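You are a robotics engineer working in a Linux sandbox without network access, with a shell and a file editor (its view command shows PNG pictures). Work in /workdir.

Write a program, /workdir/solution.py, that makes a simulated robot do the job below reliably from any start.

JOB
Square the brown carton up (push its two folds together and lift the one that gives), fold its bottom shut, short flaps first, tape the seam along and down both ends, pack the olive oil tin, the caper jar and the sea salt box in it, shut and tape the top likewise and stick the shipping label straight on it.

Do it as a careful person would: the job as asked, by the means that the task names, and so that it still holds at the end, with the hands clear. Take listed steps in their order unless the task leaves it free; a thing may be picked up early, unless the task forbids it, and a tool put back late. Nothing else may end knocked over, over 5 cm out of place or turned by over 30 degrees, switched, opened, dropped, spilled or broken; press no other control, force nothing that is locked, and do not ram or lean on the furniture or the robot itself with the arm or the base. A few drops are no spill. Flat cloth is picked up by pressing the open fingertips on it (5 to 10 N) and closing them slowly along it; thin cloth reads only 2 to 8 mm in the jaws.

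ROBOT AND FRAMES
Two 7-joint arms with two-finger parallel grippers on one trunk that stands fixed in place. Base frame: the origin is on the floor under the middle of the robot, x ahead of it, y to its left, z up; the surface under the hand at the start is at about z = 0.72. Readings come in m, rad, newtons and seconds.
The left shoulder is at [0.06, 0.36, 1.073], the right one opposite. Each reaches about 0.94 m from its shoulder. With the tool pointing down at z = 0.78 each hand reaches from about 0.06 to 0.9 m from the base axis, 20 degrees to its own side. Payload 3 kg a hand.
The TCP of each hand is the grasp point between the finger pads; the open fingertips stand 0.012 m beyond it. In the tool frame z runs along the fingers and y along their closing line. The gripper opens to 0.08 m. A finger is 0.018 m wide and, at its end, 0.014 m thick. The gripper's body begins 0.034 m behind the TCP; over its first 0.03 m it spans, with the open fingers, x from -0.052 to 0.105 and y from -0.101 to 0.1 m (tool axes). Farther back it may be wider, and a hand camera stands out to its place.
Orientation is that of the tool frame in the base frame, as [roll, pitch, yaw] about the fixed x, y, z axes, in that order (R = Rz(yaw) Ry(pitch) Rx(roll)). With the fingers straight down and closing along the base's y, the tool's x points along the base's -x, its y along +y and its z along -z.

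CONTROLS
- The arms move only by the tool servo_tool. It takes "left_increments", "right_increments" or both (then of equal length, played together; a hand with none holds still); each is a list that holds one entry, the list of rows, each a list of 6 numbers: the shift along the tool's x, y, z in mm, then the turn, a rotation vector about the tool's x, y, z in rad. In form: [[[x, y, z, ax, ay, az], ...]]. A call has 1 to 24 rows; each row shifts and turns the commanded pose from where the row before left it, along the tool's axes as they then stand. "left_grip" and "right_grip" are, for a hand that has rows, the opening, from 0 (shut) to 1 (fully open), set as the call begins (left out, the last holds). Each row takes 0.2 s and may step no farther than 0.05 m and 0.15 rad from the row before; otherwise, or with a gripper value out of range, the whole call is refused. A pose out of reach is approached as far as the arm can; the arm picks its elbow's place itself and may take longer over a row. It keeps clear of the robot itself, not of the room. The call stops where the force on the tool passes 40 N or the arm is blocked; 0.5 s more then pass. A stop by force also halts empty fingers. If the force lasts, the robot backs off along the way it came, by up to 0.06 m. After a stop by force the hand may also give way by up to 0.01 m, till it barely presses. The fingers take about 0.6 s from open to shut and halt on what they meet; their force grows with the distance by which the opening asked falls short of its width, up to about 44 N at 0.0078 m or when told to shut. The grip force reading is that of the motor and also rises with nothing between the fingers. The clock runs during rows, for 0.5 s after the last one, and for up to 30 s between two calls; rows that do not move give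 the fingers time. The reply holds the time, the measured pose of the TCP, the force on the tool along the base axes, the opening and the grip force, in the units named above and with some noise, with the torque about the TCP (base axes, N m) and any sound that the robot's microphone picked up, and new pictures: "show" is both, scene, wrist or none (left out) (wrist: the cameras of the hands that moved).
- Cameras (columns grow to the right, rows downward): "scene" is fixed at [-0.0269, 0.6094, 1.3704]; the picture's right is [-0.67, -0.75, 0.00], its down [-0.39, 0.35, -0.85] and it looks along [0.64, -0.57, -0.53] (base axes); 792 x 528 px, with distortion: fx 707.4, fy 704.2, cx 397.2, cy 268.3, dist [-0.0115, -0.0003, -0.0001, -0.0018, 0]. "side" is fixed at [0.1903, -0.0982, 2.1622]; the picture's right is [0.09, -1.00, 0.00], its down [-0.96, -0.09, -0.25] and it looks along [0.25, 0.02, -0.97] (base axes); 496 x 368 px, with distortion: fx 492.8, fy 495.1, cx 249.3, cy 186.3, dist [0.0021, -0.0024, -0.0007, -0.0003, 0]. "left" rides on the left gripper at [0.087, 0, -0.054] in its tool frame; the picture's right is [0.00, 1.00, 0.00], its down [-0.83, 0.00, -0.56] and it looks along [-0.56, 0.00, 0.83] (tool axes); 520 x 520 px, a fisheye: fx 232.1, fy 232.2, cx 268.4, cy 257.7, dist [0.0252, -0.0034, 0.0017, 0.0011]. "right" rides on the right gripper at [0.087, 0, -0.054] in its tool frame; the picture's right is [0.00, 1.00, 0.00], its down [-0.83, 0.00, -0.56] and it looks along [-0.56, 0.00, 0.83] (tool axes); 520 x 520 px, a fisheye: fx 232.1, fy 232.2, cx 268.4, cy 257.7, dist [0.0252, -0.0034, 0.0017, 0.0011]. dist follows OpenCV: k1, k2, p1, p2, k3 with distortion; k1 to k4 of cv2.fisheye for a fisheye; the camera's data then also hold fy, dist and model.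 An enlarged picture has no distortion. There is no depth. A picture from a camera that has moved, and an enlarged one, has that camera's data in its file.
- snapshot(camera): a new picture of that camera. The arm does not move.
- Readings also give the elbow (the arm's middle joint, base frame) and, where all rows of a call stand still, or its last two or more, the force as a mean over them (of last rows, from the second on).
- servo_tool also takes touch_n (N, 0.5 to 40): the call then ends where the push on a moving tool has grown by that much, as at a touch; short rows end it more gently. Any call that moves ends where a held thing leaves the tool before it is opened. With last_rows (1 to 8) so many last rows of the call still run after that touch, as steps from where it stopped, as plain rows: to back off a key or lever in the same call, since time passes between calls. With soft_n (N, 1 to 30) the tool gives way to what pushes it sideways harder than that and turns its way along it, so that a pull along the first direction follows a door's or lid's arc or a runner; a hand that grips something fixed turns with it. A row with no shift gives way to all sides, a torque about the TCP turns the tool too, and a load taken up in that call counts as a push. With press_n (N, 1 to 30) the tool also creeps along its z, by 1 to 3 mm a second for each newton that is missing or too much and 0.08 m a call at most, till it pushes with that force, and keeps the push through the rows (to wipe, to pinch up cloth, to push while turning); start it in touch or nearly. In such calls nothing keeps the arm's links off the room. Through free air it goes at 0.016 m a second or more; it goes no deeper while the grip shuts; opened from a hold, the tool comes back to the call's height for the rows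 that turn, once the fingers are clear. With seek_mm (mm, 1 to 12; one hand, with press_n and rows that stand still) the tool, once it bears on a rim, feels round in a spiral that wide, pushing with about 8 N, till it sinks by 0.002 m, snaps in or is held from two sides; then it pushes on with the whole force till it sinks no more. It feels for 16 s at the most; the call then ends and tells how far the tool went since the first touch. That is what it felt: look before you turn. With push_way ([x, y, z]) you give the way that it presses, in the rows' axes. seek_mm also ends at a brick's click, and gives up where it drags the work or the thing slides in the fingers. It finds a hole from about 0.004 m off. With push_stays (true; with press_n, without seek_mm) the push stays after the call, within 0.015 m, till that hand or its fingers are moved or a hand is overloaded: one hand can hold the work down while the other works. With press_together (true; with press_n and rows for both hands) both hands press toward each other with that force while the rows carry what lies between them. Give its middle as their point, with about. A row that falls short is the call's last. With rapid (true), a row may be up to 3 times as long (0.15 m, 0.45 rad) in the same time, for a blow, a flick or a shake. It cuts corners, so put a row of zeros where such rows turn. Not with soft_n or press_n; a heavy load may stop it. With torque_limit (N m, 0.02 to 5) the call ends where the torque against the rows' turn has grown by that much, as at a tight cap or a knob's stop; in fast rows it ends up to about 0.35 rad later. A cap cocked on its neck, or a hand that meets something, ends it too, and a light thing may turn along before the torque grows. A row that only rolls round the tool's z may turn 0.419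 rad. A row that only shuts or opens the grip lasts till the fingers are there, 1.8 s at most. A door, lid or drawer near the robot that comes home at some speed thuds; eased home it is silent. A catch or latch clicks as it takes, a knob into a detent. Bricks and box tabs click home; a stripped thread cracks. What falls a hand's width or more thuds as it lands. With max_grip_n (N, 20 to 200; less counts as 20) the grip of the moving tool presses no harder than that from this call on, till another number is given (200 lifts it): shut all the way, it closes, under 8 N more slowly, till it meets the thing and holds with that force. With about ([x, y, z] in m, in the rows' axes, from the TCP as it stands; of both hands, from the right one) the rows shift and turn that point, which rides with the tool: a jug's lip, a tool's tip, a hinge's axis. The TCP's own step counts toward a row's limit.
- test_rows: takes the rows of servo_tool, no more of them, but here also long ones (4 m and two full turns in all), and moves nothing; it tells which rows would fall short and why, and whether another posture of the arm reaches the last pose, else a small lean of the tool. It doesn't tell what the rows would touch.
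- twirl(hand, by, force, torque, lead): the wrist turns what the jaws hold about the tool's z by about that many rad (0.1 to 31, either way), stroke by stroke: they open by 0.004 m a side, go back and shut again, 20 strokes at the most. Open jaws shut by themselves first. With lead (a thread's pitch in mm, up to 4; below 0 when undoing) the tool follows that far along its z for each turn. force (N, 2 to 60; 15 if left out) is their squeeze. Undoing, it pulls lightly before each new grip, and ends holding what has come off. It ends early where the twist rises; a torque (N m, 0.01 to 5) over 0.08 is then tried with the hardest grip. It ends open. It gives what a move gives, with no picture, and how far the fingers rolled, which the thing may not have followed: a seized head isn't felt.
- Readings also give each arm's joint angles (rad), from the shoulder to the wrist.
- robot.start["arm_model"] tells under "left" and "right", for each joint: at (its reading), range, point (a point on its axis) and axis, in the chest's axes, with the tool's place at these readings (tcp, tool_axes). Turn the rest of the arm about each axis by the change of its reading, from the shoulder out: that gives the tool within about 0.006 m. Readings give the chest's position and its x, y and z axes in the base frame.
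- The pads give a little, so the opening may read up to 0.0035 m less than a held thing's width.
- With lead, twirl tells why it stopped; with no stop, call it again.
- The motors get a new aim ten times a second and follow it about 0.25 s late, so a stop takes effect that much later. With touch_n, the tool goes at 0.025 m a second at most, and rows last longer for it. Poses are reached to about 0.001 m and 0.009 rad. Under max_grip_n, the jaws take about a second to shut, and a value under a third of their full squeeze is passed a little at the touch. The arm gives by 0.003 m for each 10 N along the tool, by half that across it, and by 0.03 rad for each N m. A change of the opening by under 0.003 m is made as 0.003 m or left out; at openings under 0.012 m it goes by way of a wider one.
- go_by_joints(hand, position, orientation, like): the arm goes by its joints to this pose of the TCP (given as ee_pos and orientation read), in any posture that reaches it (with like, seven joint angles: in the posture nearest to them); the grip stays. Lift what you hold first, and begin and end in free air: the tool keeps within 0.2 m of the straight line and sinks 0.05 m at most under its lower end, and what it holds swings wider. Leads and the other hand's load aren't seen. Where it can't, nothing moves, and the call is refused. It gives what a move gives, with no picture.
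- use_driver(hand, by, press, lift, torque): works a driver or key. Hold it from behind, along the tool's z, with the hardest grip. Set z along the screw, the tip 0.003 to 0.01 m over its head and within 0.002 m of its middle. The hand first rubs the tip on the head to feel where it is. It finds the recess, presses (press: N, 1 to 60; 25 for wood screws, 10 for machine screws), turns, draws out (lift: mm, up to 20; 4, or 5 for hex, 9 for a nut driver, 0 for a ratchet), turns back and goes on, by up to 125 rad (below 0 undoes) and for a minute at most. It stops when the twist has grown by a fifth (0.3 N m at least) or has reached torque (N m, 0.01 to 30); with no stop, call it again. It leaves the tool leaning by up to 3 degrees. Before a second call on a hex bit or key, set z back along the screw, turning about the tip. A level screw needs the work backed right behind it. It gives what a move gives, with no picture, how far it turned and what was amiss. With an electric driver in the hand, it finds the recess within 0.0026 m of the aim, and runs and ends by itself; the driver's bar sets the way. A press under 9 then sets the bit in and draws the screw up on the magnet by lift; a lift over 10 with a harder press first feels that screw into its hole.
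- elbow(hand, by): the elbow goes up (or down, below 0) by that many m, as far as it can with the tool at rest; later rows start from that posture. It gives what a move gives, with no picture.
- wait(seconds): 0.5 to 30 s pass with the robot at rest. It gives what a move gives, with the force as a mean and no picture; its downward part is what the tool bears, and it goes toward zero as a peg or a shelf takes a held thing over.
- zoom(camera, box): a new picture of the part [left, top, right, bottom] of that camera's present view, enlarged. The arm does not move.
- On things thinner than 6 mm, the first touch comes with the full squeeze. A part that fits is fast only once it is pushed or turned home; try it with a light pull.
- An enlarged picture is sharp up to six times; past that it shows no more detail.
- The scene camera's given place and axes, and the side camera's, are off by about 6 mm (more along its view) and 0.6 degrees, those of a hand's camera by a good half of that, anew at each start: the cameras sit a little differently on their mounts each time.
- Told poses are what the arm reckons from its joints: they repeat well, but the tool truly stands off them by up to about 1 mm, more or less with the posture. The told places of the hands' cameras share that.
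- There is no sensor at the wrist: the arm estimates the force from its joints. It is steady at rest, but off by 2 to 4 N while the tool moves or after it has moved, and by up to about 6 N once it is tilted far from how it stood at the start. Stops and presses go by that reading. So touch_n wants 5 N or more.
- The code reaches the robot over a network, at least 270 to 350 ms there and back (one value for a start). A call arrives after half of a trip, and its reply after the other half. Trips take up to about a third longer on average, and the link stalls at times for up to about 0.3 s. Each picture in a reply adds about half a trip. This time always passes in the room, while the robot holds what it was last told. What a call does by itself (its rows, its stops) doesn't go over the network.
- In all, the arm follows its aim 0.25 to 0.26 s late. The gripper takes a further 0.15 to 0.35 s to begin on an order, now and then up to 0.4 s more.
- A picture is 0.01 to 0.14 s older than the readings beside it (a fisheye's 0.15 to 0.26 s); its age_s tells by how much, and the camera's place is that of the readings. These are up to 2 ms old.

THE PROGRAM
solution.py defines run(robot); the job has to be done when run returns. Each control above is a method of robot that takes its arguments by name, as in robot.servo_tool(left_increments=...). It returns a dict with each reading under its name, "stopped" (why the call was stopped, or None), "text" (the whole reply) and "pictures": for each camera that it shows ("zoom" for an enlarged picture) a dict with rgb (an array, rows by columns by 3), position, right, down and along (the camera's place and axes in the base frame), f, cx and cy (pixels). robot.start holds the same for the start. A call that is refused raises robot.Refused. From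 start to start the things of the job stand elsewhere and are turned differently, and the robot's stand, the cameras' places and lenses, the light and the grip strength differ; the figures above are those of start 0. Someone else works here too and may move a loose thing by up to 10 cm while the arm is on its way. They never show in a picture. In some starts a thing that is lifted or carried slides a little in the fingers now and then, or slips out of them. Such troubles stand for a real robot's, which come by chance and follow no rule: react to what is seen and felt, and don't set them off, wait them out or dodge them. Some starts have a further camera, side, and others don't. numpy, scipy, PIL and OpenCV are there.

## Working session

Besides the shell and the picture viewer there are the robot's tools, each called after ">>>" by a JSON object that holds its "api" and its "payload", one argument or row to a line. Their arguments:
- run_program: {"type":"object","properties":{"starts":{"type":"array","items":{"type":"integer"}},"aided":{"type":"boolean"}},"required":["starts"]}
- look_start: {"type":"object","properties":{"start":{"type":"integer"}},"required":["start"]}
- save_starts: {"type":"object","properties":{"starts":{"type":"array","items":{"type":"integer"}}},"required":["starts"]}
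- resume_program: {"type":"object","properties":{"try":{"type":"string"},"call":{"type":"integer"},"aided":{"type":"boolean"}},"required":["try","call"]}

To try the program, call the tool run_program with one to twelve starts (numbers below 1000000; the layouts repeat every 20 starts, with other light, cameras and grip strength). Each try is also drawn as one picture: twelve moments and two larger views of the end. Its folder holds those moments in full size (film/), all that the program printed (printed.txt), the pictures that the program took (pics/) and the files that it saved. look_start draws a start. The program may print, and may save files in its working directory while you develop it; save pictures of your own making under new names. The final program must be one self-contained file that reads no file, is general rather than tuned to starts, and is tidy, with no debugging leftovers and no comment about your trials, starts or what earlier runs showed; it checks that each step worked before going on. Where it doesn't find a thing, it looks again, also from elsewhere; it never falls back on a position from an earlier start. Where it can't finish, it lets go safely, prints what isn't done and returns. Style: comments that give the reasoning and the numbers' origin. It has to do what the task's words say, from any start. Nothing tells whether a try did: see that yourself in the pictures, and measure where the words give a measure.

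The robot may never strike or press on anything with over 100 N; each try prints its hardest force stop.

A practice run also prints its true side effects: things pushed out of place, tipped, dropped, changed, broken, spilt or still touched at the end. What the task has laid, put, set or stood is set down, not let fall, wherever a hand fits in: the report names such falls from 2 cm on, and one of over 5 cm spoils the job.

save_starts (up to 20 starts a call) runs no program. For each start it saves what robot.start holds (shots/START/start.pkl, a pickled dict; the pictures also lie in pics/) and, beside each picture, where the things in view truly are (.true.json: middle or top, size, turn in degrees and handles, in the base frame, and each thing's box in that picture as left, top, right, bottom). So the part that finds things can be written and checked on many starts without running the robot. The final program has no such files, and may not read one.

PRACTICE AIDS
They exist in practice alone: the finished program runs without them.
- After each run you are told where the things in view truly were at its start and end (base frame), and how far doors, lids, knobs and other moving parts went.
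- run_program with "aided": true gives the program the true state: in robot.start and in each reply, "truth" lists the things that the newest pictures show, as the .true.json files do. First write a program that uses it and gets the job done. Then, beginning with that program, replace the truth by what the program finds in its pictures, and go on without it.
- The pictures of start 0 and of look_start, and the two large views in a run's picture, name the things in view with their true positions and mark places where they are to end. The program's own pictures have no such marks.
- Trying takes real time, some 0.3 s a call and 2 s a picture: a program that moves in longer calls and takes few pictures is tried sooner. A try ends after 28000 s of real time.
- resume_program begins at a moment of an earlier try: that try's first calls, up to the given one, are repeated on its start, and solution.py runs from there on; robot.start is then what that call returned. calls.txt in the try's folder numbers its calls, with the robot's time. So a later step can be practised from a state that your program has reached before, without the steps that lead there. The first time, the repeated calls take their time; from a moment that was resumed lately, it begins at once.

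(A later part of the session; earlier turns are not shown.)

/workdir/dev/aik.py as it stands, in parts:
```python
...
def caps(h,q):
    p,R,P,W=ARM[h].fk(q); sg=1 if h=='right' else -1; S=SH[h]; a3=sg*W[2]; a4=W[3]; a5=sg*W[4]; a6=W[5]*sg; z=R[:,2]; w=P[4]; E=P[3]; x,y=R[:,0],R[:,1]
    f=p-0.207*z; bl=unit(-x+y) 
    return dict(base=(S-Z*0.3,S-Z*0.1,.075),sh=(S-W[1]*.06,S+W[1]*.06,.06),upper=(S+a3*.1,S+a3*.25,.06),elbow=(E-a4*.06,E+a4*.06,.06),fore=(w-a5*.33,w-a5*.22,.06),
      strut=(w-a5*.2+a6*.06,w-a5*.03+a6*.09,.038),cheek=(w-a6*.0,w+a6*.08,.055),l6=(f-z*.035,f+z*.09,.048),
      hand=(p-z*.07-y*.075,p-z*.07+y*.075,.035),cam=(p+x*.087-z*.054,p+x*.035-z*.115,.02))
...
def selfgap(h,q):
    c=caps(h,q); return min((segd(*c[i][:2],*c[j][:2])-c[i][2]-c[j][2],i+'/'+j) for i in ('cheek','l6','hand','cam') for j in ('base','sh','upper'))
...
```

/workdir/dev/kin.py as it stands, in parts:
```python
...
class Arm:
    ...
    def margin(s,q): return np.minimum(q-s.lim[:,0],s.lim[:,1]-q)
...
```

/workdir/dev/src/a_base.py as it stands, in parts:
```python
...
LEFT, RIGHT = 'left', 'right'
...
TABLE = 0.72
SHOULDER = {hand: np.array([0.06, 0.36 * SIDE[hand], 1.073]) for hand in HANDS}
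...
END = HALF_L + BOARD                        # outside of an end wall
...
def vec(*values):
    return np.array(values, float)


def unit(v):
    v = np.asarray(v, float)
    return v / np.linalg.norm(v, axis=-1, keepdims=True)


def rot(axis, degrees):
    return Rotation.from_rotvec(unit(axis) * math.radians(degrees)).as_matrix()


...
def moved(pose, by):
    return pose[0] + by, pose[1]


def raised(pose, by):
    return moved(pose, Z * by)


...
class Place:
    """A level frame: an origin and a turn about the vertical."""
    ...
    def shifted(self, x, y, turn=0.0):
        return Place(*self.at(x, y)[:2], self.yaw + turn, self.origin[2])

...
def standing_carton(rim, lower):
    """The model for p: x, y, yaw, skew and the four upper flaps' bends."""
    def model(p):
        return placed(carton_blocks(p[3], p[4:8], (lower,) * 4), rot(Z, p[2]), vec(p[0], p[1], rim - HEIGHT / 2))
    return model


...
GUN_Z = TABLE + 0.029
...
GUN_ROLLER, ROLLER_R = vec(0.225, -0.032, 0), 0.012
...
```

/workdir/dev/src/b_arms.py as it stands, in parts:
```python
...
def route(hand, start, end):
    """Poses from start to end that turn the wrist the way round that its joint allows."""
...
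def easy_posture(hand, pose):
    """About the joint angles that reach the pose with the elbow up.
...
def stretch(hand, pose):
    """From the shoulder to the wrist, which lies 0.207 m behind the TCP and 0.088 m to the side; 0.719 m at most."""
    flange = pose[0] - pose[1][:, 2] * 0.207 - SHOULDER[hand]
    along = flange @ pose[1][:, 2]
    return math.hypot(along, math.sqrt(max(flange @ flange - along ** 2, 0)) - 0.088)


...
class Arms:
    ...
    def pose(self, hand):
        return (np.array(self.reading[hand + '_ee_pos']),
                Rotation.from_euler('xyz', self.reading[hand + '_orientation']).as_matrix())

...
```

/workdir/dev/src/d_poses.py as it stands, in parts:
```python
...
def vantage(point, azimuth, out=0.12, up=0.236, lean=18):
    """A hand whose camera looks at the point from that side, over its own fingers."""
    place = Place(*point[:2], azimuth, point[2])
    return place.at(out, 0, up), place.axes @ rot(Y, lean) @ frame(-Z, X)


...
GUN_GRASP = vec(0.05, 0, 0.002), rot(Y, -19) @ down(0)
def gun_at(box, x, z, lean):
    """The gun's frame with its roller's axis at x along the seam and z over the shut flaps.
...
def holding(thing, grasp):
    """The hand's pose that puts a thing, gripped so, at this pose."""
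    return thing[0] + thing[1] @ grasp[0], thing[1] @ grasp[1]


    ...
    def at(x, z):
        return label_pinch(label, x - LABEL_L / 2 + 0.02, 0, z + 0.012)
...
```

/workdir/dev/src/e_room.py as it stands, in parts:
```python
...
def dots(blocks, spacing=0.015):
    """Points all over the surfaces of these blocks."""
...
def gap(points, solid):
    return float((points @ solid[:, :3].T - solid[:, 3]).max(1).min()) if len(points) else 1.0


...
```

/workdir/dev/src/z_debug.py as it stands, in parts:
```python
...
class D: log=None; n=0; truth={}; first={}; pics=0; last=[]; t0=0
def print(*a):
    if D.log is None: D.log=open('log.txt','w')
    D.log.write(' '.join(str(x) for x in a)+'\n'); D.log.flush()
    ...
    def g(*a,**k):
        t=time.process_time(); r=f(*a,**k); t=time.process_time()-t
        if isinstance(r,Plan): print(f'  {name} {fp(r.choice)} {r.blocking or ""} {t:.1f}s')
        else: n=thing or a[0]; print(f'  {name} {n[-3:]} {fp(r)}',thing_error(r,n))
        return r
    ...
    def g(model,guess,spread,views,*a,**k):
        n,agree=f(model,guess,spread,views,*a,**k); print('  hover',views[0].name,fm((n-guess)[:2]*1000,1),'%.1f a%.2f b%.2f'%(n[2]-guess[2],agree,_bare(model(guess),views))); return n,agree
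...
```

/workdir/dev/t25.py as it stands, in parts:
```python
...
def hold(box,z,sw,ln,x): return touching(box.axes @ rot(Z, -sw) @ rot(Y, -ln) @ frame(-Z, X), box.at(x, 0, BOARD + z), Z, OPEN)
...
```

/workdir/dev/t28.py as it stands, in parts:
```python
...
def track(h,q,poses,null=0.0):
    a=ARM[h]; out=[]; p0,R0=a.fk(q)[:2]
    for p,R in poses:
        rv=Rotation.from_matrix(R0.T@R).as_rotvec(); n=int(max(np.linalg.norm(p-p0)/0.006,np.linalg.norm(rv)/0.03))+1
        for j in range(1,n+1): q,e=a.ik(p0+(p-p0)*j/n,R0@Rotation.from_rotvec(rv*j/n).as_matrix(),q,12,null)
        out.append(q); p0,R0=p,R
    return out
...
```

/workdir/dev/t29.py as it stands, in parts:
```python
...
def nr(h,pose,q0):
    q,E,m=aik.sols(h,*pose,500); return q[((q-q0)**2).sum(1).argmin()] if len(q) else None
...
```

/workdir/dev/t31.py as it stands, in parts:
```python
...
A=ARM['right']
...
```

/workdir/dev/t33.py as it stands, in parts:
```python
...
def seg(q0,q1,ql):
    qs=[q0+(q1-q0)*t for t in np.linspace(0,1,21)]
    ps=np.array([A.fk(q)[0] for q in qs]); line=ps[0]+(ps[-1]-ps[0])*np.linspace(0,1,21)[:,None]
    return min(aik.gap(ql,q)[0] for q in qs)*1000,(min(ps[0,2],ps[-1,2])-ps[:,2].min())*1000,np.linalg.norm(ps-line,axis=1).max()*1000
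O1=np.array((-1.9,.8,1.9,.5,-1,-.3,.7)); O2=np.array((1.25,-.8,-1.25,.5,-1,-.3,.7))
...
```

```bash
cd /workdir/dev; ./Q 77 10 166 186 R; sed -n '/^\[2\]/,/^\[3\]/p;/^\[5\]/,$p' ../runs/077_start10/log.txt | cut -c1-210 | head -90; ./M @77_10 3 500 y2_scene y3_scene y4_scene y2_right y3_right y5_scene
```

```text
167 399 servo (411,-392,950) F(-1,0,-0) o40.0 q(-2.45,0.81,2.04,2.95,-1.08,0.59,0.32)
168 402 servo (410,-392,860) F(-0,-1,0) o40.0 q(-2.19,0.12,1.80,2.99,-0.75,-0.12,0.12)
170 404 servo (410,-392,805) F(-1,0,2) o40.0 q(-0.90,0.29,0.74,2.99,0.14,-0.38,-0.59)
172 408 servo (410,-392,759) F(-1,-1,0) o40.0 q(-0.73,0.53,0.57,2.92,0.21,-0.54,-0.71)
173 410 servo (409,-392,750) F(0,-0,0) o40.0 q(-0.71,0.56,0.55,2.90,0.22,-0.56,-0.73)
174 412 servo (409,-392,751) F(-1,-1,-0) o22.1 q(-0.70,0.56,0.55,2.90,0.23,-0.56,-0.73)
175 414 servo (409,-392,790) F(-1,-0,-4) o22.1 q(-0.82,0.36,0.66,2.97,0.16,-0.42,-0.63)
176 416 servo (410,-391,835) F(0,0,-3) o22.1 q(-1.22,0.13,1.00,3.02,-0.15,-0.26,-0.33)
180 419 servo (416,-391,844) F(0,-1,-3) o22.1 q(-1.45,0.10,1.17,3.00,-0.38,-0.20,-0.14)
181 424 servo (416,-391,750) F(-2,-1,-2) o22.1 q(-0.66,0.56,0.51,2.88,0.20,-0.55,-0.69)
182 426 servo (416,-391,750) F(-1,-0,-1) o46.9 q(-0.66,0.55,0.51,2.88,0.20,-0.55,-0.69)
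183 428 servo (416,-391,750) F(-1,-1,-1) o46.9 q(-0.66,0.55,0.51,2.88,0.20,-0.54,-0.69)
184 430 servo (400,-395,798) F(0,0,-1) o46.9 q(-0.83,0.31,0.65,3.01,0.09,-0.41,-0.56)
185 432 servo (401,-395,798) F(0,-0,-1) o46.9 q(-0.83,0.31,0.65,3.00,0.09,-0.41,-0.56)
186 435 servo (429,-397,1101) F(-1,-1,-1) o46.9 q(-2.44,1.04,2.39,2.72,-0.72,1.03,0.20)
[2] turning its bottom up #80 t199
  plan_short_flaps (385,-114,80.0)  0.1s
  #83 test_ left hand would fall short: row 2 (row 2: the arm would meet the robot's body; short by 0.006 m and 0.017 rad; another posture of the arm reaches the last pose)
  #84 test_ left hand would fall short: row 2 (row 2: the arm would meet the robot's body; short by 0.006 m and 0.017 rad; another posture of the arm reaches the last pose)
  #85 test_ left hand would fall short: row 2, 3 (row 2: the arm would meet the robot's body; short by 0.006 m and 0.017 rad; another posture of the arm reaches the last pose)
  #86 test_ left hand would fall short: row 18, 19, 20, 21 (row 18: joint 5, 6 at its end (1 is at the shoulder); short by 0.007 m and 0.07 rad; another posture of the arm reaches the last pose)
  #87 test_ left hand would fall short: row 2, 3 (row 2: the arm would meet the robot's body; short by 0.006 m and 0.017 rad; another posture of the arm reaches the last pose)
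turning its bottom up: the arm cannot turn the carton from where it is
  TROUBLE1 #87 upend:1808 tip_over:1786 
  #94 see (404,-46,-7.4) d(1,2) (0) a0.37 e(-1.3,-20.9,-57.3)max131.3 dyaw0.6 lw=57
  #94 see (459,-44,-52.0) d(12,4) (10) a0.09 e(15.2,4.7,-42.6)max101.7 dyaw-44.0 lw=57
  #94 see (403,-48,-7.6) d(0,15) (57) a0.86 e(0.7,-0.3,0.1)max0.9 dyaw0.4 lw=57
  #94 see (337,-40,27.3) d(-6,-6) (32) a0.09 e(-32.8,-6.6,-21.2)max99.3 dyaw35.3 lw=57
  #94 see (403,-48,-7.6) d(0,0) (57) a0.86 e(0.7,-0.3,0.1)max0.9 dyaw0.4 lw=57
  #94 see (427,-54,-31.3) d(-5,-6) (32) a0.10 e(5.5,-8.9,-11.1)max59.0 dyaw-23.3 lw=57
  #94 see (403,-48,-7.6) d(15,0) (57) a0.86 e(0.7,-0.2,0.1)max0.9 dyaw0.4 lw=57
  #94 see (339,-40,26.5) d(-3,-7) (34) a0.10 e(-31.5,-6.6,-19.5)max96.3 dyaw34.5 lw=57
  #94 see (403,-48,-7.6) d(0,0) (57) a0.86 e(0.7,-0.3,0.2)max0.9 dyaw0.4 lw=57
  #94 see (435,-55,-34.4) d(2,-7) (46) a0.11 e(10.3,-9.4,-7.8)max63.2 dyaw-26.4 lw=57
  #94 see (403,-48,-7.6) d(0,0) (57) a0.86 e(0.6,-0.3,0.2)max0.9 dyaw0.4 lw=57
  #94 see (282,-100,84.6) d(-15,-7) (29) a0.24 e(18.3,-27.2,2.4)max132.5 dyaw2.6 lw=57
  #94 see (403,-48,-7.6) d(0,0) (57) a0.86 e(0.7,-0.3,0.2)max0.9 dyaw0.4 lw=57
  #94 see (453,-117,-98.9) d(5,6) (58) a0.29 e(0.4,-22.5,31.4)max143.0 dyaw-0.9 lw=57
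  #94 see (403,-48,-7.6) d(0,15) (57) a0.86 e(0.7,-0.3,0.2)max1.0 dyaw0.4 lw=57
  #94 see (357,-101,81.6) d(29,-8) (74) a0.26 e(-30.5,-17.1,-25.5)max146.2 dyaw-0.4 lw=57
  #94 see (406,-43,-5.2) d(4,5) (19,-3,6,-7,14) a0.11 e(-4.8,9.4,59.0)max136.0 dyaw2.8 lw=57
  #94 see (388,-130,-67.9) d(0,-7) (28,3,14,3,-4) a0.15 e(-1.4,-21.1,59.0)max131.7 dyaw30.1 lw=57
  #94 see (370,-104,22.1) d(-18,4) (26,-12,4,-0,1) a0.10 e(-27.0,-18.5,59.0)max123.2 dyaw30.1 lw=57
  #94 see (357,-74,68.2) d(-15,4) (27,6,7,10,9) a0.16 e(4.3,33.9,59.0)max139.3 dyaw-13.8 lw=57
  #94 see (390,-39,-5.4) d(-13,9) (3,92,-3,82,14) a0.14 e(-12.7,11.2,59.0)max136.2 dyaw2.6 lw=57
  #94 see (438,-125,-97.9) d(20,-1) (-2,74,-10,86,7) a0.19 e(26.3,-10.6,59.0)max132.4 dyaw0.1 lw=57
  #94 see (397,-115,-11.5) d(10,8) (8,70,29,85,-2) a0.13 e(0.4,-29.0,59.0)max120.6 dyaw-3.5 lw=57
  #94 see (390,-119,79.5) d(3,-11) (-2,56,-5,74,-1) a0.11 e(15.8,-9.4,59.0)max124.0 dyaw-2.5 lw=57
  #94 see (402,-56,-8.6) d(-0,-8) (12,91,45,88,39) a0.10 e(5.5,29.5,59.0)max135.3 dyaw-0.6 lw=57
  #94 see (392,-119,-101.7) d(5,4) (-3,80,47,80,43) a0.17 e(18.3,-10.1,59.0)max124.1 dyaw-3.7 lw=57
  #94 see (397,-120,-7.7) d(9,3) (11,73,32,90,55) a0.16 e(0.1,-34.4,59.0)max120.5 dyaw0.3 lw=57
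  #94 see (387,-119,81.4) d(-0,-10) (-1,76,44,81,44) a0.19 e(12.1,-8.9,59.0)max124.1 dyaw-0.6 lw=57
  #94 see (383,-56,-1.4) d(-19,-8) (3,90,90,90,90) a0.09 e(-13.6,29.7,59.0)max135.6 dyaw6.6 lw=57
  #94 see (392,-119,-102.0) d(-10,4) (-4,90,90,90,90) a0.19 e(18.7,-10.1,59.0)max124.2 dyaw-4.0 lw=57
  #94 see (399,-120,-7.4) d(12,3) (13,90,90,90,90) a0.20 e(2.2,-34.1,59.0)max121.1 dyaw0.6 lw=57
  #94 see (392,-120,77.3) d(4,-12) (-5,90,90,90,90) a0.20 e(18.6,-10.5,59.0)max124.1 dyaw-4.7 lw=57
  #98 see (403,-48,-7.6) d(-0,-1) (57) a0.92 e(0.5,-1.0,0.1)max1.4 dyaw0.4 lw=57
  plan_short_flaps (385,-114,80.0)  0.1s
  #101 test_ left hand would fall short: row 2 (row 2: the arm would meet the robot's body; short by 0.006 m and 0.017 rad; another posture of the arm reaches the last pose)
  #102 test_ left hand would fall short: row 2 (row 2: the arm would meet the robot's body; short by 0.005 m and 0.017 rad; another posture of the arm reaches the last pose)
  #103 test_ left hand would fall short: row 2 (row 2: the arm would meet the robot's body; short by 0.006 m and 0.017 rad; another posture of the arm reaches the last pose)
  hover v106l (-1.7,-0.3) 0.3 a0.87 b0.02
  #119 see (381,-121,79.9) d(-4,-8) (26,2,1,1,1) a0.69 e(0.3,-0.5,0.0)max0.9 dyaw-0.1 lw=63
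[3] folding the short bottom flaps #119 t271
[5] shutting and taping the bottom #144 t330
  hover v147l (0.2,-1.3) 0.2 a0.78 b0.01
  #162 see (418,-112,47.7) d(-7,2) (2,90,90,90,90) a0.78 e(1.5,-0.4,0.0)max1.9 dyaw-0.3 kbf=90 fbf=90 ftf=5 lbf=90 lw=88 rbf=90
  find_gun gun (362,-404,13.6) e(2.1,-0.6,0.6)
  refit v169r (362,-404,13.6) e(2.2,-0.7,0.6) a0.54 d3.5
  refit v171r (362,-404,13.6) e(2.0,-0.6,0.6) a0.50 d0.8
  #176 servo stops so far: 1 | stopped in row 3 (right hand): the arm was blocked (arm near the robot's body); the commanded pose is now the measured one
shutting and taping the bottom: stopped in row 3 (right hand): the arm was blocked (arm near the robot's body); the commanded pose is now the measured one
  TROUBLE2 #176 shut_and_tape:2090 take_gun:2011 move:361 
  #180 servo stops so far: 2 | stopped in row 2 (right hand): the arm was blocked (arm near the robot's body); the commanded pose is now the measured one
  #181 servo stops so far: 2 | stopped in row 21 (right hand): the force on the tool changed by as much as was asked; the commanded pose now lies on the row's line, as far along as the tool got
  #182 servo stops so far: 2
  #183 servo stops so far: 2
  #184 servo stops so far: 2
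  #185 servo stops so far: 2
  #186 servo stops so far: 2
  #187 go_by stops so far: 2
  #188 go_by stops so far: 2
  #189 go_by stops so far: 2
  #190 go_by stops so far: 2
  #192 see (409,-114,47.1) d(-9,-2) (1,24,50,18,50) a0.70 e(0.2,-0.8,0.0)max1.0 dyaw0.1 kbf=53 fbf=53 lbf=88 lw=88 rbf=88
  #192 see (407,-115,6.7) d(-10,-3) (22,-22,4,0,16) a0.12 e(-1.2,-2.4,0.0)max73.8 dyaw-40.3 kbf=53 fbf=53 lbf=88 lw=88 rbf=88
  #192 see (407,-112,65.0) d(4,-15) (11,19,8,5,16) a0.14 e(-1.9,0.7,0.0)max34.8 dyaw18.0 kbf=53 fbf=53 lbf=88 lw=88 rbf=88
  #192 see (398,-114,78.7) d(-4,-1) (25,-7,4,3,13) a0.08 e(-10.2,-0.6,0.0)max66.4 dyaw31.7 kbf=53 fbf=53 lbf=88 lw=88 rbf=88
  #192 see (409,-114,46.8) d(-8,-2) (1,82,49,88,0) a0.69 e(0.6,-1.4,0.0)max1.9 dyaw-0.2 kbf=53 fbf=53 lbf=88 lw=88 rbf=88
  #192 see (414,-130,14.9) d(-4,-2) (-2,81,7,72,1) a0.14 e(5.4,-16.5,0.0)max76.1 dyaw-32.1 kbf=53 fbf=53 lbf=88 lw=88 rbf=88
  #192 see (409,-113,47.1) d(6,-1) (1,81,0,84,50) a0.66 e(0.2,-0.3,0.0)max0.6 dyaw0.1 kbf=53 fbf=53 lbf=88 lw=88 rbf=88
  #192 see (403,-113,86.4) d(1,-1) (-5,77,3,75,17) a0.09 e(-5.0,-0.3,0.0)max76.5 dyaw39.4 kbf=53 fbf=53 lbf=88 lw=88 rbf=88
  #192 see (409,-114,47.0) d(-9,-2) (1,90,50,87,54) a0.86 e(0.3,-0.8,0.0)max1.0 dyaw0.0 kbf=53 fbf=53 lbf=88 lw=88 rbf=88
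  #192 see (411,-125,17.0) d(-6,2) (0,81,49,86,52) a0.18 e(2.8,-11.7,0.0)max66.9 dyaw-30.0 kbf=53 fbf=53 lbf=88 lw=88 rbf=88
  #192 see (409,-114,47.1) d(6,-2) (1,82,50,86,53) a0.86 e(0.3,-0.8,0.0)max1.0 dyaw0.1 kbf=53 fbf=53 lbf=88 lw=88 rbf=88
  #192 see (406,-123,75.5) d(4,-11) (-5,74,46,81,54) a0.15 e(-2.3,-9.8,0.0)max56.1 dyaw28.5 kbf=53 fbf=53 lbf=88 lw=88 rbf=88
  #192 see (409,-114,47.0) d(-9,-1) (1,90,90,90,90) a0.70 e(0.4,-0.6,0.0)max0.9 dyaw-0.0 kbf=53 fbf=53 lbf=88 lw=88 rbf=88
  #192 see (411,-125,16.0) d(-6,2) (1,90,90,90,90) a0.18 e(2.6,-12.1,0.0)max69.0 dyaw-31.0 kbf=53 fbf=53 lbf=88 lw=88 rbf=88
  #192 see (409,-114,47.0) d(6,-1) (1,90,90,90,90) a0.70 e(0.4,-0.5,0.0)max0.9 dyaw-0.0 kbf=53 fbf=53 lbf=88 lw=88 rbf=88
  #192 see (405,-114,78.7) d(2,-2) (-10,90,90,90,90) a0.12 e(-3.7,-1.1,0.0)max61.2 dyaw31.7 kbf=53 fbf=53 lbf=88 lw=88 rbf=88
  #192 see (420,-103,46.2) d(3,9) (1,2,-0,-2) a0.23 e(11.6,9.9,-12.3)max141.7 dyaw-0.8 kbf=53 fbf=53 lbf=88 lw=88 rbf=88
  #192 see (446,-109,-42.9) d(28,3) (1,4,0,-0) a0.21 e(12.9,-22.2,-12.3)max107.0 dyaw0.1 kbf=53 fbf=53 lbf=88 lw=88 rbf=88
  #192 see (445,-76,46.7) d(12,21) (-0,-0,0,0) a0.28 e(10.1,61.1,-12.3)max173.6 dyaw-0.3 kbf=53 fbf=53 lbf=88 lw=88 rbf=88
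  #192 see (433,-122,136.8) d(1,5) (3,-0,0,0) a0.14 e(0.2,-35.4,-12.3)max115.4 dyaw-0.2 kbf=53 fbf=53 lbf=88 lw=88 rbf=88
  #193 go_by stops so far: 2
```

View /tmp/a.jpg

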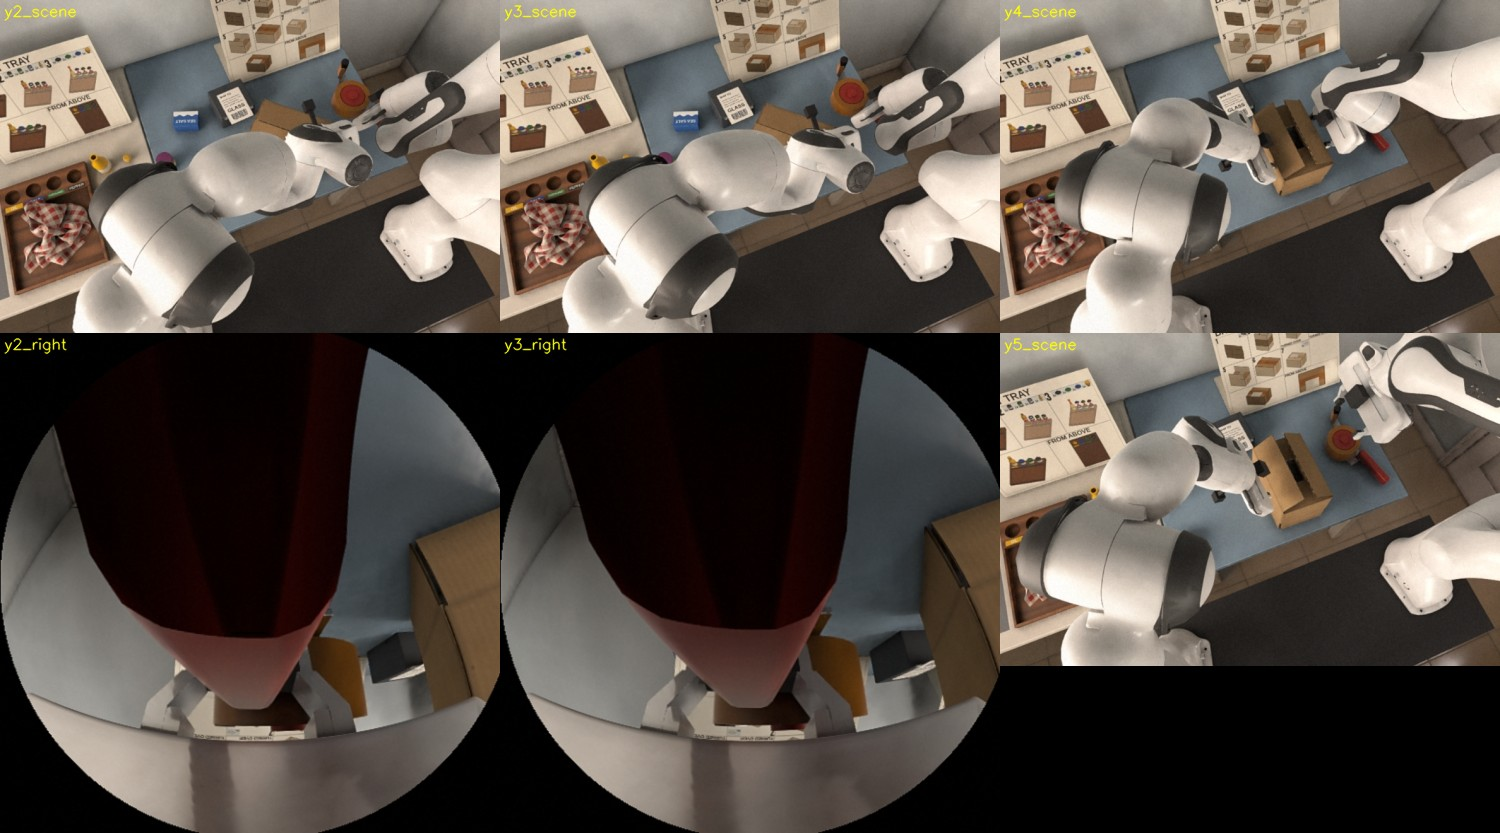

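```bash
cd /workdir/dev; ./Q 77 10 162 166 R; for s in 8 15; do n=$(grep -m1 -o "refit v[0-9]*r" ../runs/077_start$s/log.txt | grep -o "[0-9]*"); n=$((10#$n)); ./Q 77 $s $((n-6)) $((n+36)) R | awk '{print $1,$3,$4,$7}' | awk '!s[$3]++'; echo; done; cat > t36.py <<'EOF'
from t31 import *
gun=Place(.362,-.404,13.6,GUN_Z); P=holding((gun.origin,gun.axes),GUN_GRASP)
q=nr('right',raised(P,.2),np.array((-2.45,0.81,2.04,2.95,-1.08,0.59,0.32)))
print(q.round(2),*[x.round(2) for x in track('right',q,[raised(P,z) for z in (.11,.055,0,.04)])],sep='\n')
EOF
python t36.py
```

```text
163 387 go_by (560,-600,1100) F(-0,-0,-0) o80.0 q(-0.23,-0.00,-0.21,2.00,0.00,1.15,-0.45)
164 391 go_by (561,-600,1100) F(-0,0,1) o80.0 q(-0.23,0.00,-0.21,1.99,0.00,1.15,-0.45)
165 396 go_by (379,-381,961) F(1,-1,-0) o80.0 q(-2.27,0.95,2.10,2.85,-0.90,1.11,0.67)
152 go_by (560,-600,1100) q(-0.23,0.00,-0.22,1.99,0.00,1.15,-0.45)
154 go_by (410,-414,960) q(-2.24,0.86,2.01,2.75,-0.90,1.06,0.67)
156 servo (446,-438,951) q(-2.23,1.08,1.76,2.76,-1.19,0.86,-0.05)
157 servo (445,-438,861) q(-2.05,1.00,1.41,2.73,-1.49,0.66,0.08)
159 servo (444,-438,806) q(-1.91,1.05,1.20,2.67,-1.71,0.62,0.18)
161 servo (445,-438,759) q(-1.82,1.13,1.05,2.60,-1.88,0.61,0.27)
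162 servo (444,-438,751) q(-1.81,1.15,1.03,2.59,-1.91,0.61,0.27)
164 servo (445,-438,791) q(-1.88,1.07,1.14,2.65,-1.77,0.61,0.22)
165 servo (445,-438,1050) q(-2.29,1.16,2.07,2.68,-0.92,1.08,-0.10)
167 servo (621,-156,1162) q(-0.70,0.93,1.23,1.34,0.34,1.79,1.54)
168 servo (633,-42,1070) q(-0.41,1.06,1.09,1.24,0.30,1.66,1.64)
169 servo (646,-30,999) q(-0.28,1.21,1.02,1.07,0.24,1.71,1.71)
170 servo (632,-42,1001) q(-0.37,1.15,1.03,1.23,0.26,1.64,1.65)
171 servo (593,-75,1075) q(-0.63,0.95,1.18,1.55,0.33,1.54,1.49)
172 servo (541,-117,1078) q(-0.91,0.84,1.31,1.85,0.37,1.46,1.31)
173 servo (541,-117,1077) q(-0.91,0.84,1.31,1.85,0.37,1.46,1.32)
176 servo (542,-117,1077) q(-0.90,0.84,1.31,1.85,0.37,1.47,1.32)
177 servo (397,-238,1080) q(-1.77,0.90,1.77,2.48,0.33,1.38,0.80)
178 servo (344,-280,1072) q(-2.04,1.02,1.82,2.63,0.24,1.43,0.67)
179 servo (289,-327,1036) q(-2.31,1.17,1.71,2.77,0.07,1.50,0.39)
180 servo (249,-360,973) q(-2.44,1.28,1.40,2.79,-0.17,1.58,-0.03)
181 servo (256,-354,928) q(-2.33,1.26,1.27,2.76,-0.25,1.50,-0.08)
182 servo (296,-320,985) q(-2.20,1.17,1.54,2.77,-0.04,1.41,0.35)
183 servo (306,-312,994) q(-2.16,1.14,1.58,2.75,-0.00,1.40,0.43)
184 servo (285,-330,994) q(-2.26,1.14,1.59,2.77,-0.03,1.47,0.41)
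185 servo (534,-381,1148) q(-1.34,0.90,1.42,1.66,0.22,1.97,1.22)
186 servo (534,-382,1148) q(-1.35,0.90,1.42,1.66,0.22,1.96,1.22)
190 servo (446,-437,1110) q(-2.19,1.27,2.17,2.58,-0.89,1.28,-0.05)
191 servo (446,-436,809) q(-1.98,1.20,1.24,2.68,-1.75,0.76,0.16)
192 servo (446,-437,751) q(-1.88,1.27,1.06,2.60,-1.93,0.73,0.22)
194 servo (446,-437,1098) q(-2.21,1.26,2.15,2.60,-0.90,1.24,-0.06)

103 go_by (560,-600,1100) q(-0.08,0.00,-0.37,1.99,0.00,1.15,-0.45)
105 go_by (558,-430,960) q(-1.64,0.62,1.55,2.30,-0.77,0.99,0.54)
107 servo (588,-440,951) q(-1.69,0.69,1.48,2.39,-1.06,0.60,0.37)
108 servo (588,-440,861) q(-1.43,0.74,1.13,2.35,-1.32,0.46,0.55)
110 servo (588,-440,807) q(-1.31,0.83,0.96,2.29,-1.51,0.42,0.67)
112 servo (588,-441,760) q(-1.22,0.92,0.85,2.21,-1.67,0.39,0.78)
113 servo (588,-441,752) q(-1.21,0.95,0.85,2.20,-1.70,0.40,0.79)
115 servo (587,-441,792) q(-1.27,0.84,0.92,2.27,-1.56,0.40,0.71)
116 servo (587,-441,1052) q(-1.89,0.72,1.81,2.33,-0.87,0.83,0.27)
118 servo (649,-156,1146) q(-0.67,1.00,1.23,1.27,0.28,1.75,1.59)
119 servo (672,-90,1072) q(-0.43,1.13,1.10,1.10,0.26,1.72,1.66)
120 servo (686,-79,1000) q(-0.28,1.27,1.00,0.89,0.23,1.80,1.72)
121 servo (671,-90,1001) q(-0.40,1.22,1.06,1.09,0.20,1.71,1.68)
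122 servo (628,-120,1076) q(-0.68,1.01,1.20,1.47,0.28,1.58,1.52)
123 servo (574,-160,1077) q(-0.95,0.91,1.31,1.78,0.31,1.49,1.35)
124 servo (575,-160,1077) q(-0.95,0.91,1.31,1.78,0.31,1.49,1.35)
127 servo (575,-161,1077) q(-0.95,0.91,1.31,1.78,0.31,1.49,1.35)
128 servo (422,-270,1080) q(-1.78,0.95,1.72,2.41,0.27,1.39,0.85)
129 servo (368,-309,1072) q(-2.04,1.06,1.77,2.57,0.20,1.43,0.70)
130 servo (309,-352,1037) q(-2.31,1.20,1.68,2.71,0.04,1.50,0.42)
131 servo (268,-383,972) q(-2.45,1.34,1.39,2.73,-0.18,1.58,0.01)
132 servo (274,-378,928) q(-2.36,1.33,1.26,2.70,-0.27,1.51,-0.03)
133 servo (314,-348,985) q(-2.22,1.21,1.52,2.70,-0.07,1.43,0.39)
134 servo (324,-340,994) q(-2.17,1.18,1.56,2.69,-0.04,1.41,0.47)
135 servo (333,-335,1002) q(-2.13,1.15,1.59,2.67,-0.00,1.41,0.54)
136 servo (314,-347,1001) q(-2.22,1.15,1.59,2.69,-0.02,1.46,0.51)
137 servo (551,-424,1151) q(-1.34,0.96,1.41,1.54,0.18,2.00,1.26)
138 servo (551,-424,1150) q(-1.34,0.96,1.40,1.55,0.18,2.00,1.26)
141 go_by (550,-423,1150) q(-1.34,0.96,1.41,1.55,0.19,2.00,1.26)
142 servo (587,-440,1111) q(-1.87,0.88,1.93,2.24,-0.92,1.06,0.30)
143 servo (588,-439,811) q(-1.41,0.95,1.09,2.29,-1.60,0.55,0.68)
144 servo (588,-439,752) q(-1.32,1.06,0.96,2.21,-1.77,0.53,0.77)

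[-2.46  0.81  2.05  2.95 -1.09  0.59  0.33]
[-1.93  0.16  1.45  2.89 -1.35 -0.07  0.62]
[-0.74  0.25  0.54  2.99 -0.05 -0.37 -0.42]
[-0.58  0.53  0.4   2.9   0.07 -0.55 -0.57]
[-0.68  0.33  0.49  2.97  0.01 -0.42 -0.48]
```

```bash
cd /workdir/dev; cat > t36.py <<'EOF'
from t33 import *
print(seg(np.array((-0.23,0.00,-0.21,1.99,0.00,1.15,-0.45)),np.array((-2.27,0.95,2.10,2.85,-0.90,1.11,0.67)),np.zeros(7)+(0,0,0,2,0,1,0)))
def roomy(pose,least):
    out=unit((pose[0]-SHOULDER[RIGHT])*(1,1,0))*.003
    while stretch(RIGHT,pose)<least: pose=moved(pose,out)
    return pose
def ep(a):
    k,dx,least,unl=a; box,gun=cases[k]; gun=gun.shifted(dx,0); r=ROLLER_R
    P=holding((gun.origin,gun.axes),GUN_GRASP); ql=nr('left',hold(box,-0.008,48,42,-0.04),np.array([1,.5,0,1.9,-1.3,.6,-1.2]))
    cart=dots(standing_carton(box.origin[2],0)(vec(*box.numbers,0,90,90,90,90)),0.015)
    near_=gun.at(0.08,0); bearing=math.degrees(math.atan2(*(SHOULDER[RIGHT]-near_)[1::-1])); V=vantage(vec(*near_[:2],TABLE),bearing,0.06,0.24,0)
    q=nr('right',V,np.array(easy_posture('right',V))+O1); G=lambda *a: holding(gun_at(box,*a),GUN_GRASP); wall=-END-r
    P0=moved(G(.06,.11,-10),-box.y*.1); EX=moved(G(-END,.08,0),-box.y*.2)
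    E=lambda z:(P[0]+Z*z,rot(gun.y,np.interp(z,[.008,.11],[0,unl]))@P[1]); U=lambda z: roomy(raised(P,z),min(least,stretch(RIGHT,P)))
    parts={'down':[E(z) for z in (.2,.11,.055,.008,0)],'up':[U(z) for z in (.04,.1,.15,.2,.3)],
      'far':route('right',U(.3),P0)+[G(END+.01,.07,-12),G(END+r+.012,.02,-18),G(END+r+.012,-.04,-25),G(END+r-.009,-.004,-25),G(END+.004,r+.005,-20),G(.05,r,-5)],
      'near':[G(-.04,r,15),G(.01-END,r,30),G(wall,.002,54),G(wall,-.006,72),G(wall,-.05,72),G(wall,-.05,40),G(-END-.03,-.05,40),G(-END-.04,.05,30),EX],
      'put':route('right',EX,U(.36))+[U(z) for z in (.3,.2,.15,.1,.05,0)]+[E(z) for z in (.055,.11,.2,.35)]}
    out=[]
    for n,ps in parts.items():
        qs=track('right',q,ps); q=qs[-1]; err=max(np.linalg.norm(A.fk(x)[0]-p[0]) for x,p in zip(qs,ps))
        gp=min(min(aik.gap(ql,x)[0] if n in('down','up','far') else 1,min(g(cart,c) for m,c in aik.caps('right',x).items() if m in('cheek','strut')),aik.selfgap('right',x)[0]) for x in qs)
        mg=np.array([A.margin(x) for x in qs]); out+=[gp*1000,mg.min()*100 if err<.002 else -1]
    return out
ks=sorted(cases); print(' '*12,*[f'{k:3d}' for k in ks]); print(cases[10][1].numbers)
with Pool(8) as p:
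  for dx,least,unl in eval(sys.argv[1]):
    r=np.array(p.map(ep,[(k,dx,least,unl) for k in ks])); print(dx,least,unl)
    for i,n in enumerate(('down','up','far','near','put')):
        print(f'{n:5} gap   ',*[f'{x:3.0f}' for x in r[:,2*i]]); print('      margin',*[f'{x:3.0f}' for x in r[:,2*i+1]])
EOF
python t36.py "[(0,0,0),(0,.26,19),(-.02,.26,19)]"
```

```text
(np.float64(481.7340559430297), np.float64(140.4605596255829), np.float64(224.31036703148578))
               0   1   2   3   4   5   6   7   8   9  10  11  12  13  14  15  16  17  18  19
[ 0.362 -0.404 13.6  ]
0 0 0
down  gap     80  92  72 106  98 111  67 100  34 134  19 104  40  81  46  79 108  87  48  75
      margin  43  43  65  58  55  50  39  38  27  51  11  54  36  58  28  65  60  35  29  61
up    gap     78  90  72 109  98 112  65  96  31 136  12 107  38  79  43  79 111  84  46  74
      margin  43  43  69  64  55  50  39  38  27  49  11  54  36  58  28  66  63  35  28  61
far   gap     75  75  58  75  75  75  75  75  75  75  75  75  75  75  75  -6  75  75  75  40
      margin  31  36  28  34  31  36  32  38  36  36  26  36  34  34  37  26  36  37  37  31
near  gap     35  41  54  46  45  41  38  38  56  46  42  64  54  47  59  65  62  62  58  70
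      margin  17  26  23  29  25  26  20  25  32  27  25  36  31  29  34  21  35  35  34  28
put   gap    114 113  77 144 119 136 100  97  59 137  11 147  90  94  64  93 176  85  66  96
      margin  45  44  51  40  57  51  40  40  28  41  12  49  37  53  29  47  41  36  30  50
0 0.26 19
down  gap     91 102  62 106  83 110  82 123  26 133  38 103  52  68  49  65 108  90  52  59
      margin  57  56  67  58  68  63  53  51  39  62  27  66  49  70  42  67  60  47  42  67
up    gap     78  90  72 109  97 112  65  96  32 136  58 106  38  79  43  79 111  83  46  74
      margin  43  42  69  65  55  50  38  38  26  48  21  54  35  58  28  66  63  34  28  61
far   gap     75  75  58  75  75  75  75  75  75  75  75  75  75  75  75  -5  75  75  75  40
      margin  32  36  28  34  32  36  33  38  37  37  28  37  35  35  38  26  36  38  38  31
near  gap     34  41  54  46  45  41  38  38  56  46  42  64  54  47  59  65  62  61  58  70
      margin  17  26  24  29  25  26  20  25  32  27  24  36  31  29  34  22  35  35  34  29
put   gap    114 112  78 144 117 136 100  97  62 137  58 147  90  95  64  93 176  85  66  96
      margin  44  44  52  40  56  52  40  40  28  43  22  51  37  55  29  48  41  36  29  52
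-0.02 0.26 19
down  gap     82  92  61 108  84 113  68 121  32 137  37 105  41  69  45  67 110  87  48  63
      margin  51  51  70  60  63  58  47  46  35  58  21  61  44  65  37  69  62  43  37  68
up    gap     65  82  74 111  92 103  52  81  45 122  44 108  30  82  50  78 113  68  51  66
      margin  37  37  63  65  48  45  32  33  25  41  17  48  30  52  25  60  58  29  26  55
far   gap     75  75  59  75  75  75  75  75  75  75  75  75  75  75  75  -5  75  75  75  42
      margin  32  37  29  35  32  37  33  39  37  37  23  37  36  36  36  27  37  39  37  31
near  gap     34  41  54  46  45  41  38  38  56  46  42  64  54  47  59  65  62  61  58  70
      margin  17  26  27  29  25  26  20  25  32  27  24  36  31  29  34  24  35  35  34  32
put   gap     95  96  88 152 124 119  82  82  61 123  42 130  72 106  61 106 160  69  61 110
      margin  38  39  55  42  50  46  34  35  27  43  18  50  31  53  26  50  43  31  27  54
```

```bash
cd /workdir/dev; ./Q 77 10 195 267 L | awk '{print $1,$3,$4,$5,$7}' | awk '!s[$3]++'; sed -n '/#193/,$p' ../runs/077_start10/log.txt | grep -v "stops so far: [0-9]*$" | grep -v "see.* a0.[0-7]" | cut -c1-250 | head -50
```

```text
197 servo (340,-15,1128) F(-0,0,-1) q(0.60,-0.46,0.30,2.47,0.21,0.81,-0.19)
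198 servo (397,-83,1040) F(-1,1,0) q(0.59,-0.01,0.26,2.22,0.42,0.81,-0.19)
200 servo (396,-83,1040) F(-1,2,1) q(0.59,-0.01,0.26,2.22,0.42,0.81,-0.19)
202 servo (358,-66,1025) F(-1,0,-1) q(0.62,-0.09,0.34,2.34,-0.00,0.76,0.22)
203 servo (350,-59,980) F(-0,1,-0) q(0.60,-0.10,0.37,2.56,-0.13,0.34,0.35)
204 servo (380,-88,956) F(-2,3,0) q(0.54,0.08,0.34,2.47,-0.68,0.14,0.78)
205 servo (394,-100,908) F(1,-0,5) q(0.71,0.26,0.11,2.34,-1.17,0.06,1.21)
206 servo (356,-65,988) F(1,0,-1) q(0.55,-0.10,0.39,2.60,-0.32,0.16,0.50)
207 servo (372,-136,1045) F(-1,1,-2) q(0.62,0.04,0.51,2.20,-0.96,0.78,-1.16)
208 servo (374,-143,1051) F(-1,2,-2) q(0.63,0.07,0.52,2.15,-0.99,0.85,-1.36)
209 servo (374,-143,970) F(-1,1,-1) q(0.65,0.22,0.49,2.18,-1.19,0.81,-1.15)
210 servo (373,-143,908) F(1,-0,14) q(0.68,0.35,0.46,2.16,-1.36,0.80,-0.99)
226 servo (374,-144,911) F(-2,2,8) q(0.68,0.35,0.46,2.16,-1.35,0.80,-0.99)
230 servo (374,-144,914) F(-2,2,5) q(0.68,0.34,0.46,2.16,-1.35,0.80,-0.99)
231 servo (374,-145,916) F(-0,1,4) q(0.68,0.34,0.46,2.16,-1.35,0.80,-1.00)
233 servo (340,-143,951) F(0,1,-3) q(0.69,0.23,0.51,2.22,-1.23,0.83,-1.05)
234 servo (341,-143,951) F(0,1,-2) q(0.69,0.23,0.51,2.22,-1.23,0.83,-1.05)
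235 servo (340,-142,1112) F(-0,1,-3) q(0.66,-0.07,0.55,2.15,-0.84,0.93,-1.46)
236 servo (340,-143,1111) F(-1,3,-1) q(0.66,-0.07,0.55,2.15,-0.84,0.93,-1.46)
237 go_by (336,-12,1128) F(-0,0,-1) q(0.58,-0.48,0.33,2.48,0.23,0.82,-0.20)
243 go_by (331,-13,1128) F(0,3,-1) q(0.58,-0.49,0.34,2.48,0.23,0.82,-0.19)
247 servo (307,-25,997) F(-1,1,-1) q(0.46,-0.34,0.64,2.81,0.21,0.12,0.17)
250 servo (322,-39,877) F(-1,2,0) q(-1.22,-0.27,2.22,2.75,-0.20,-0.28,0.54)
251 servo (335,-52,876) F(-1,2,-1) q(-1.34,-0.29,2.31,2.68,-0.26,-0.26,0.57)
252 servo (396,-24,876) F(0,4,1) q(-2.34,-0.45,2.86,2.19,-1.87,-0.58,1.05)
256 servo (392,-8,902) F(0,1,-0) q(-2.36,-0.36,2.86,2.22,-1.96,-0.57,1.12)
257 servo (392,-9,902) F(0,0,-0) q(-2.36,-0.36,2.86,2.22,-1.96,-0.57,1.12)
258 servo (392,-9,915) F(-0,0,-1) q(-2.32,-0.34,2.83,2.21,-2.01,-0.58,1.19)
259 servo (392,-9,914) F(0,0,-0) q(-2.32,-0.34,2.83,2.21,-2.01,-0.58,1.19)
260 servo (390,-7,927) F(0,0,0) q(-2.34,-0.30,2.85,2.21,-2.07,-0.58,1.25)
261 servo (389,-7,936) F(-0,1,-1) q(-2.31,-0.28,2.83,2.21,-2.10,-0.58,1.30)
265 servo (387,-1,945) F(1,1,-1) q(-2.29,-0.25,2.81,2.21,-2.13,-0.59,1.32)
266 servo (386,-0,950) F(-1,0,-1) q(-2.27,-0.23,2.79,2.22,-2.15,-0.58,1.36)
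267 servo (385,0,957) F(2,1,-1) q(-2.33,-0.21,2.86,2.21,-2.21,-0.57,1.41)
  #196 see (409,-114,47.0) d(-0,0) (1,83,50,86,54) a0.87 e(0.2,-0.5,0.0)max0.7 dyaw0.0 kbf=53 fbf=53 lbf=88 lw=88 rbf=88
  hover v199l (1.1,-1.4) -0.0 a0.77 b0.02
  find_gun gun (370,-403,14.0) e(2.3,-0.3,0.0)
  #219 moved red tape gun (440,-367,749)->(448,-366,749) yaw14.0 tilt0
  refit v219r (370,-403,13.9) e(2.2,-0.4,-0.1) a0.68 d3.0
  refit v221r (370,-403,13.9) e(2.1,-0.2,-0.1) a0.50 d0.9
  #226 servo stops so far: 3 | stopped in row 3 (right hand): the arm was blocked (arm near the robot's body); the commanded pose is now the measured one
shutting and taping the bottom: stopped in row 3 (right hand): the arm was blocked (arm near the robot's body); the commanded pose is now the measured one
  TROUBLE3 #226 shut_and_tape:2090 take_gun:2011 move:361 
  #230 servo stops so far: 4 | stopped in row 1 (right hand): the arm was blocked (arm near the robot's body); the commanded pose is now the measured one
  #231 servo stops so far: 4 | stopped in row 21 (right hand): the force on the tool changed by as much as was asked; the commanded pose now lies on the row's line, as far along as the tool got
  #242 see (400,-111,47.1) d(-5,-1) (3,84,50,84,54) a0.87 e(-0.3,-0.7,0.0)max1.2 dyaw0.1 kbf=53 fbf=53 lbf=89 lw=87 rbf=89
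  #242 see (400,-111,47.1) d(-5,-1) (3,84,50,84,54) a0.87 e(-0.3,-0.7,0.0)max1.2 dyaw0.1 kbf=53 fbf=53 lbf=89 lw=87 rbf=89
  #246 see (400,-111,47.1) d(0,0) (2,84,50,84,54) a0.85 e(-0.2,-0.7,0.0)max1.2 dyaw0.1 kbf=53 fbf=53 lbf=89 lw=87 rbf=89
  plan_return (404,-95,-12.2)  0.0s
  hover v248l (-0.2,-0.1) -0.2 a0.82 b0.01
shutting and taping the bottom: a pose was out of reach
  TROUBLE4 #252 shut_and_tape:2082 return_to:1829 nudge:1820 both:376 move:361 
shutting and taping the bottom: a pose was out of reach
  TROUBLE5 #261 find_carton:1540 views_round:1488 rise:386 move:361 
FAILED #267 Trouble('shutting and taping the bottom failed 4 times')
run:2320 do:1449 
```

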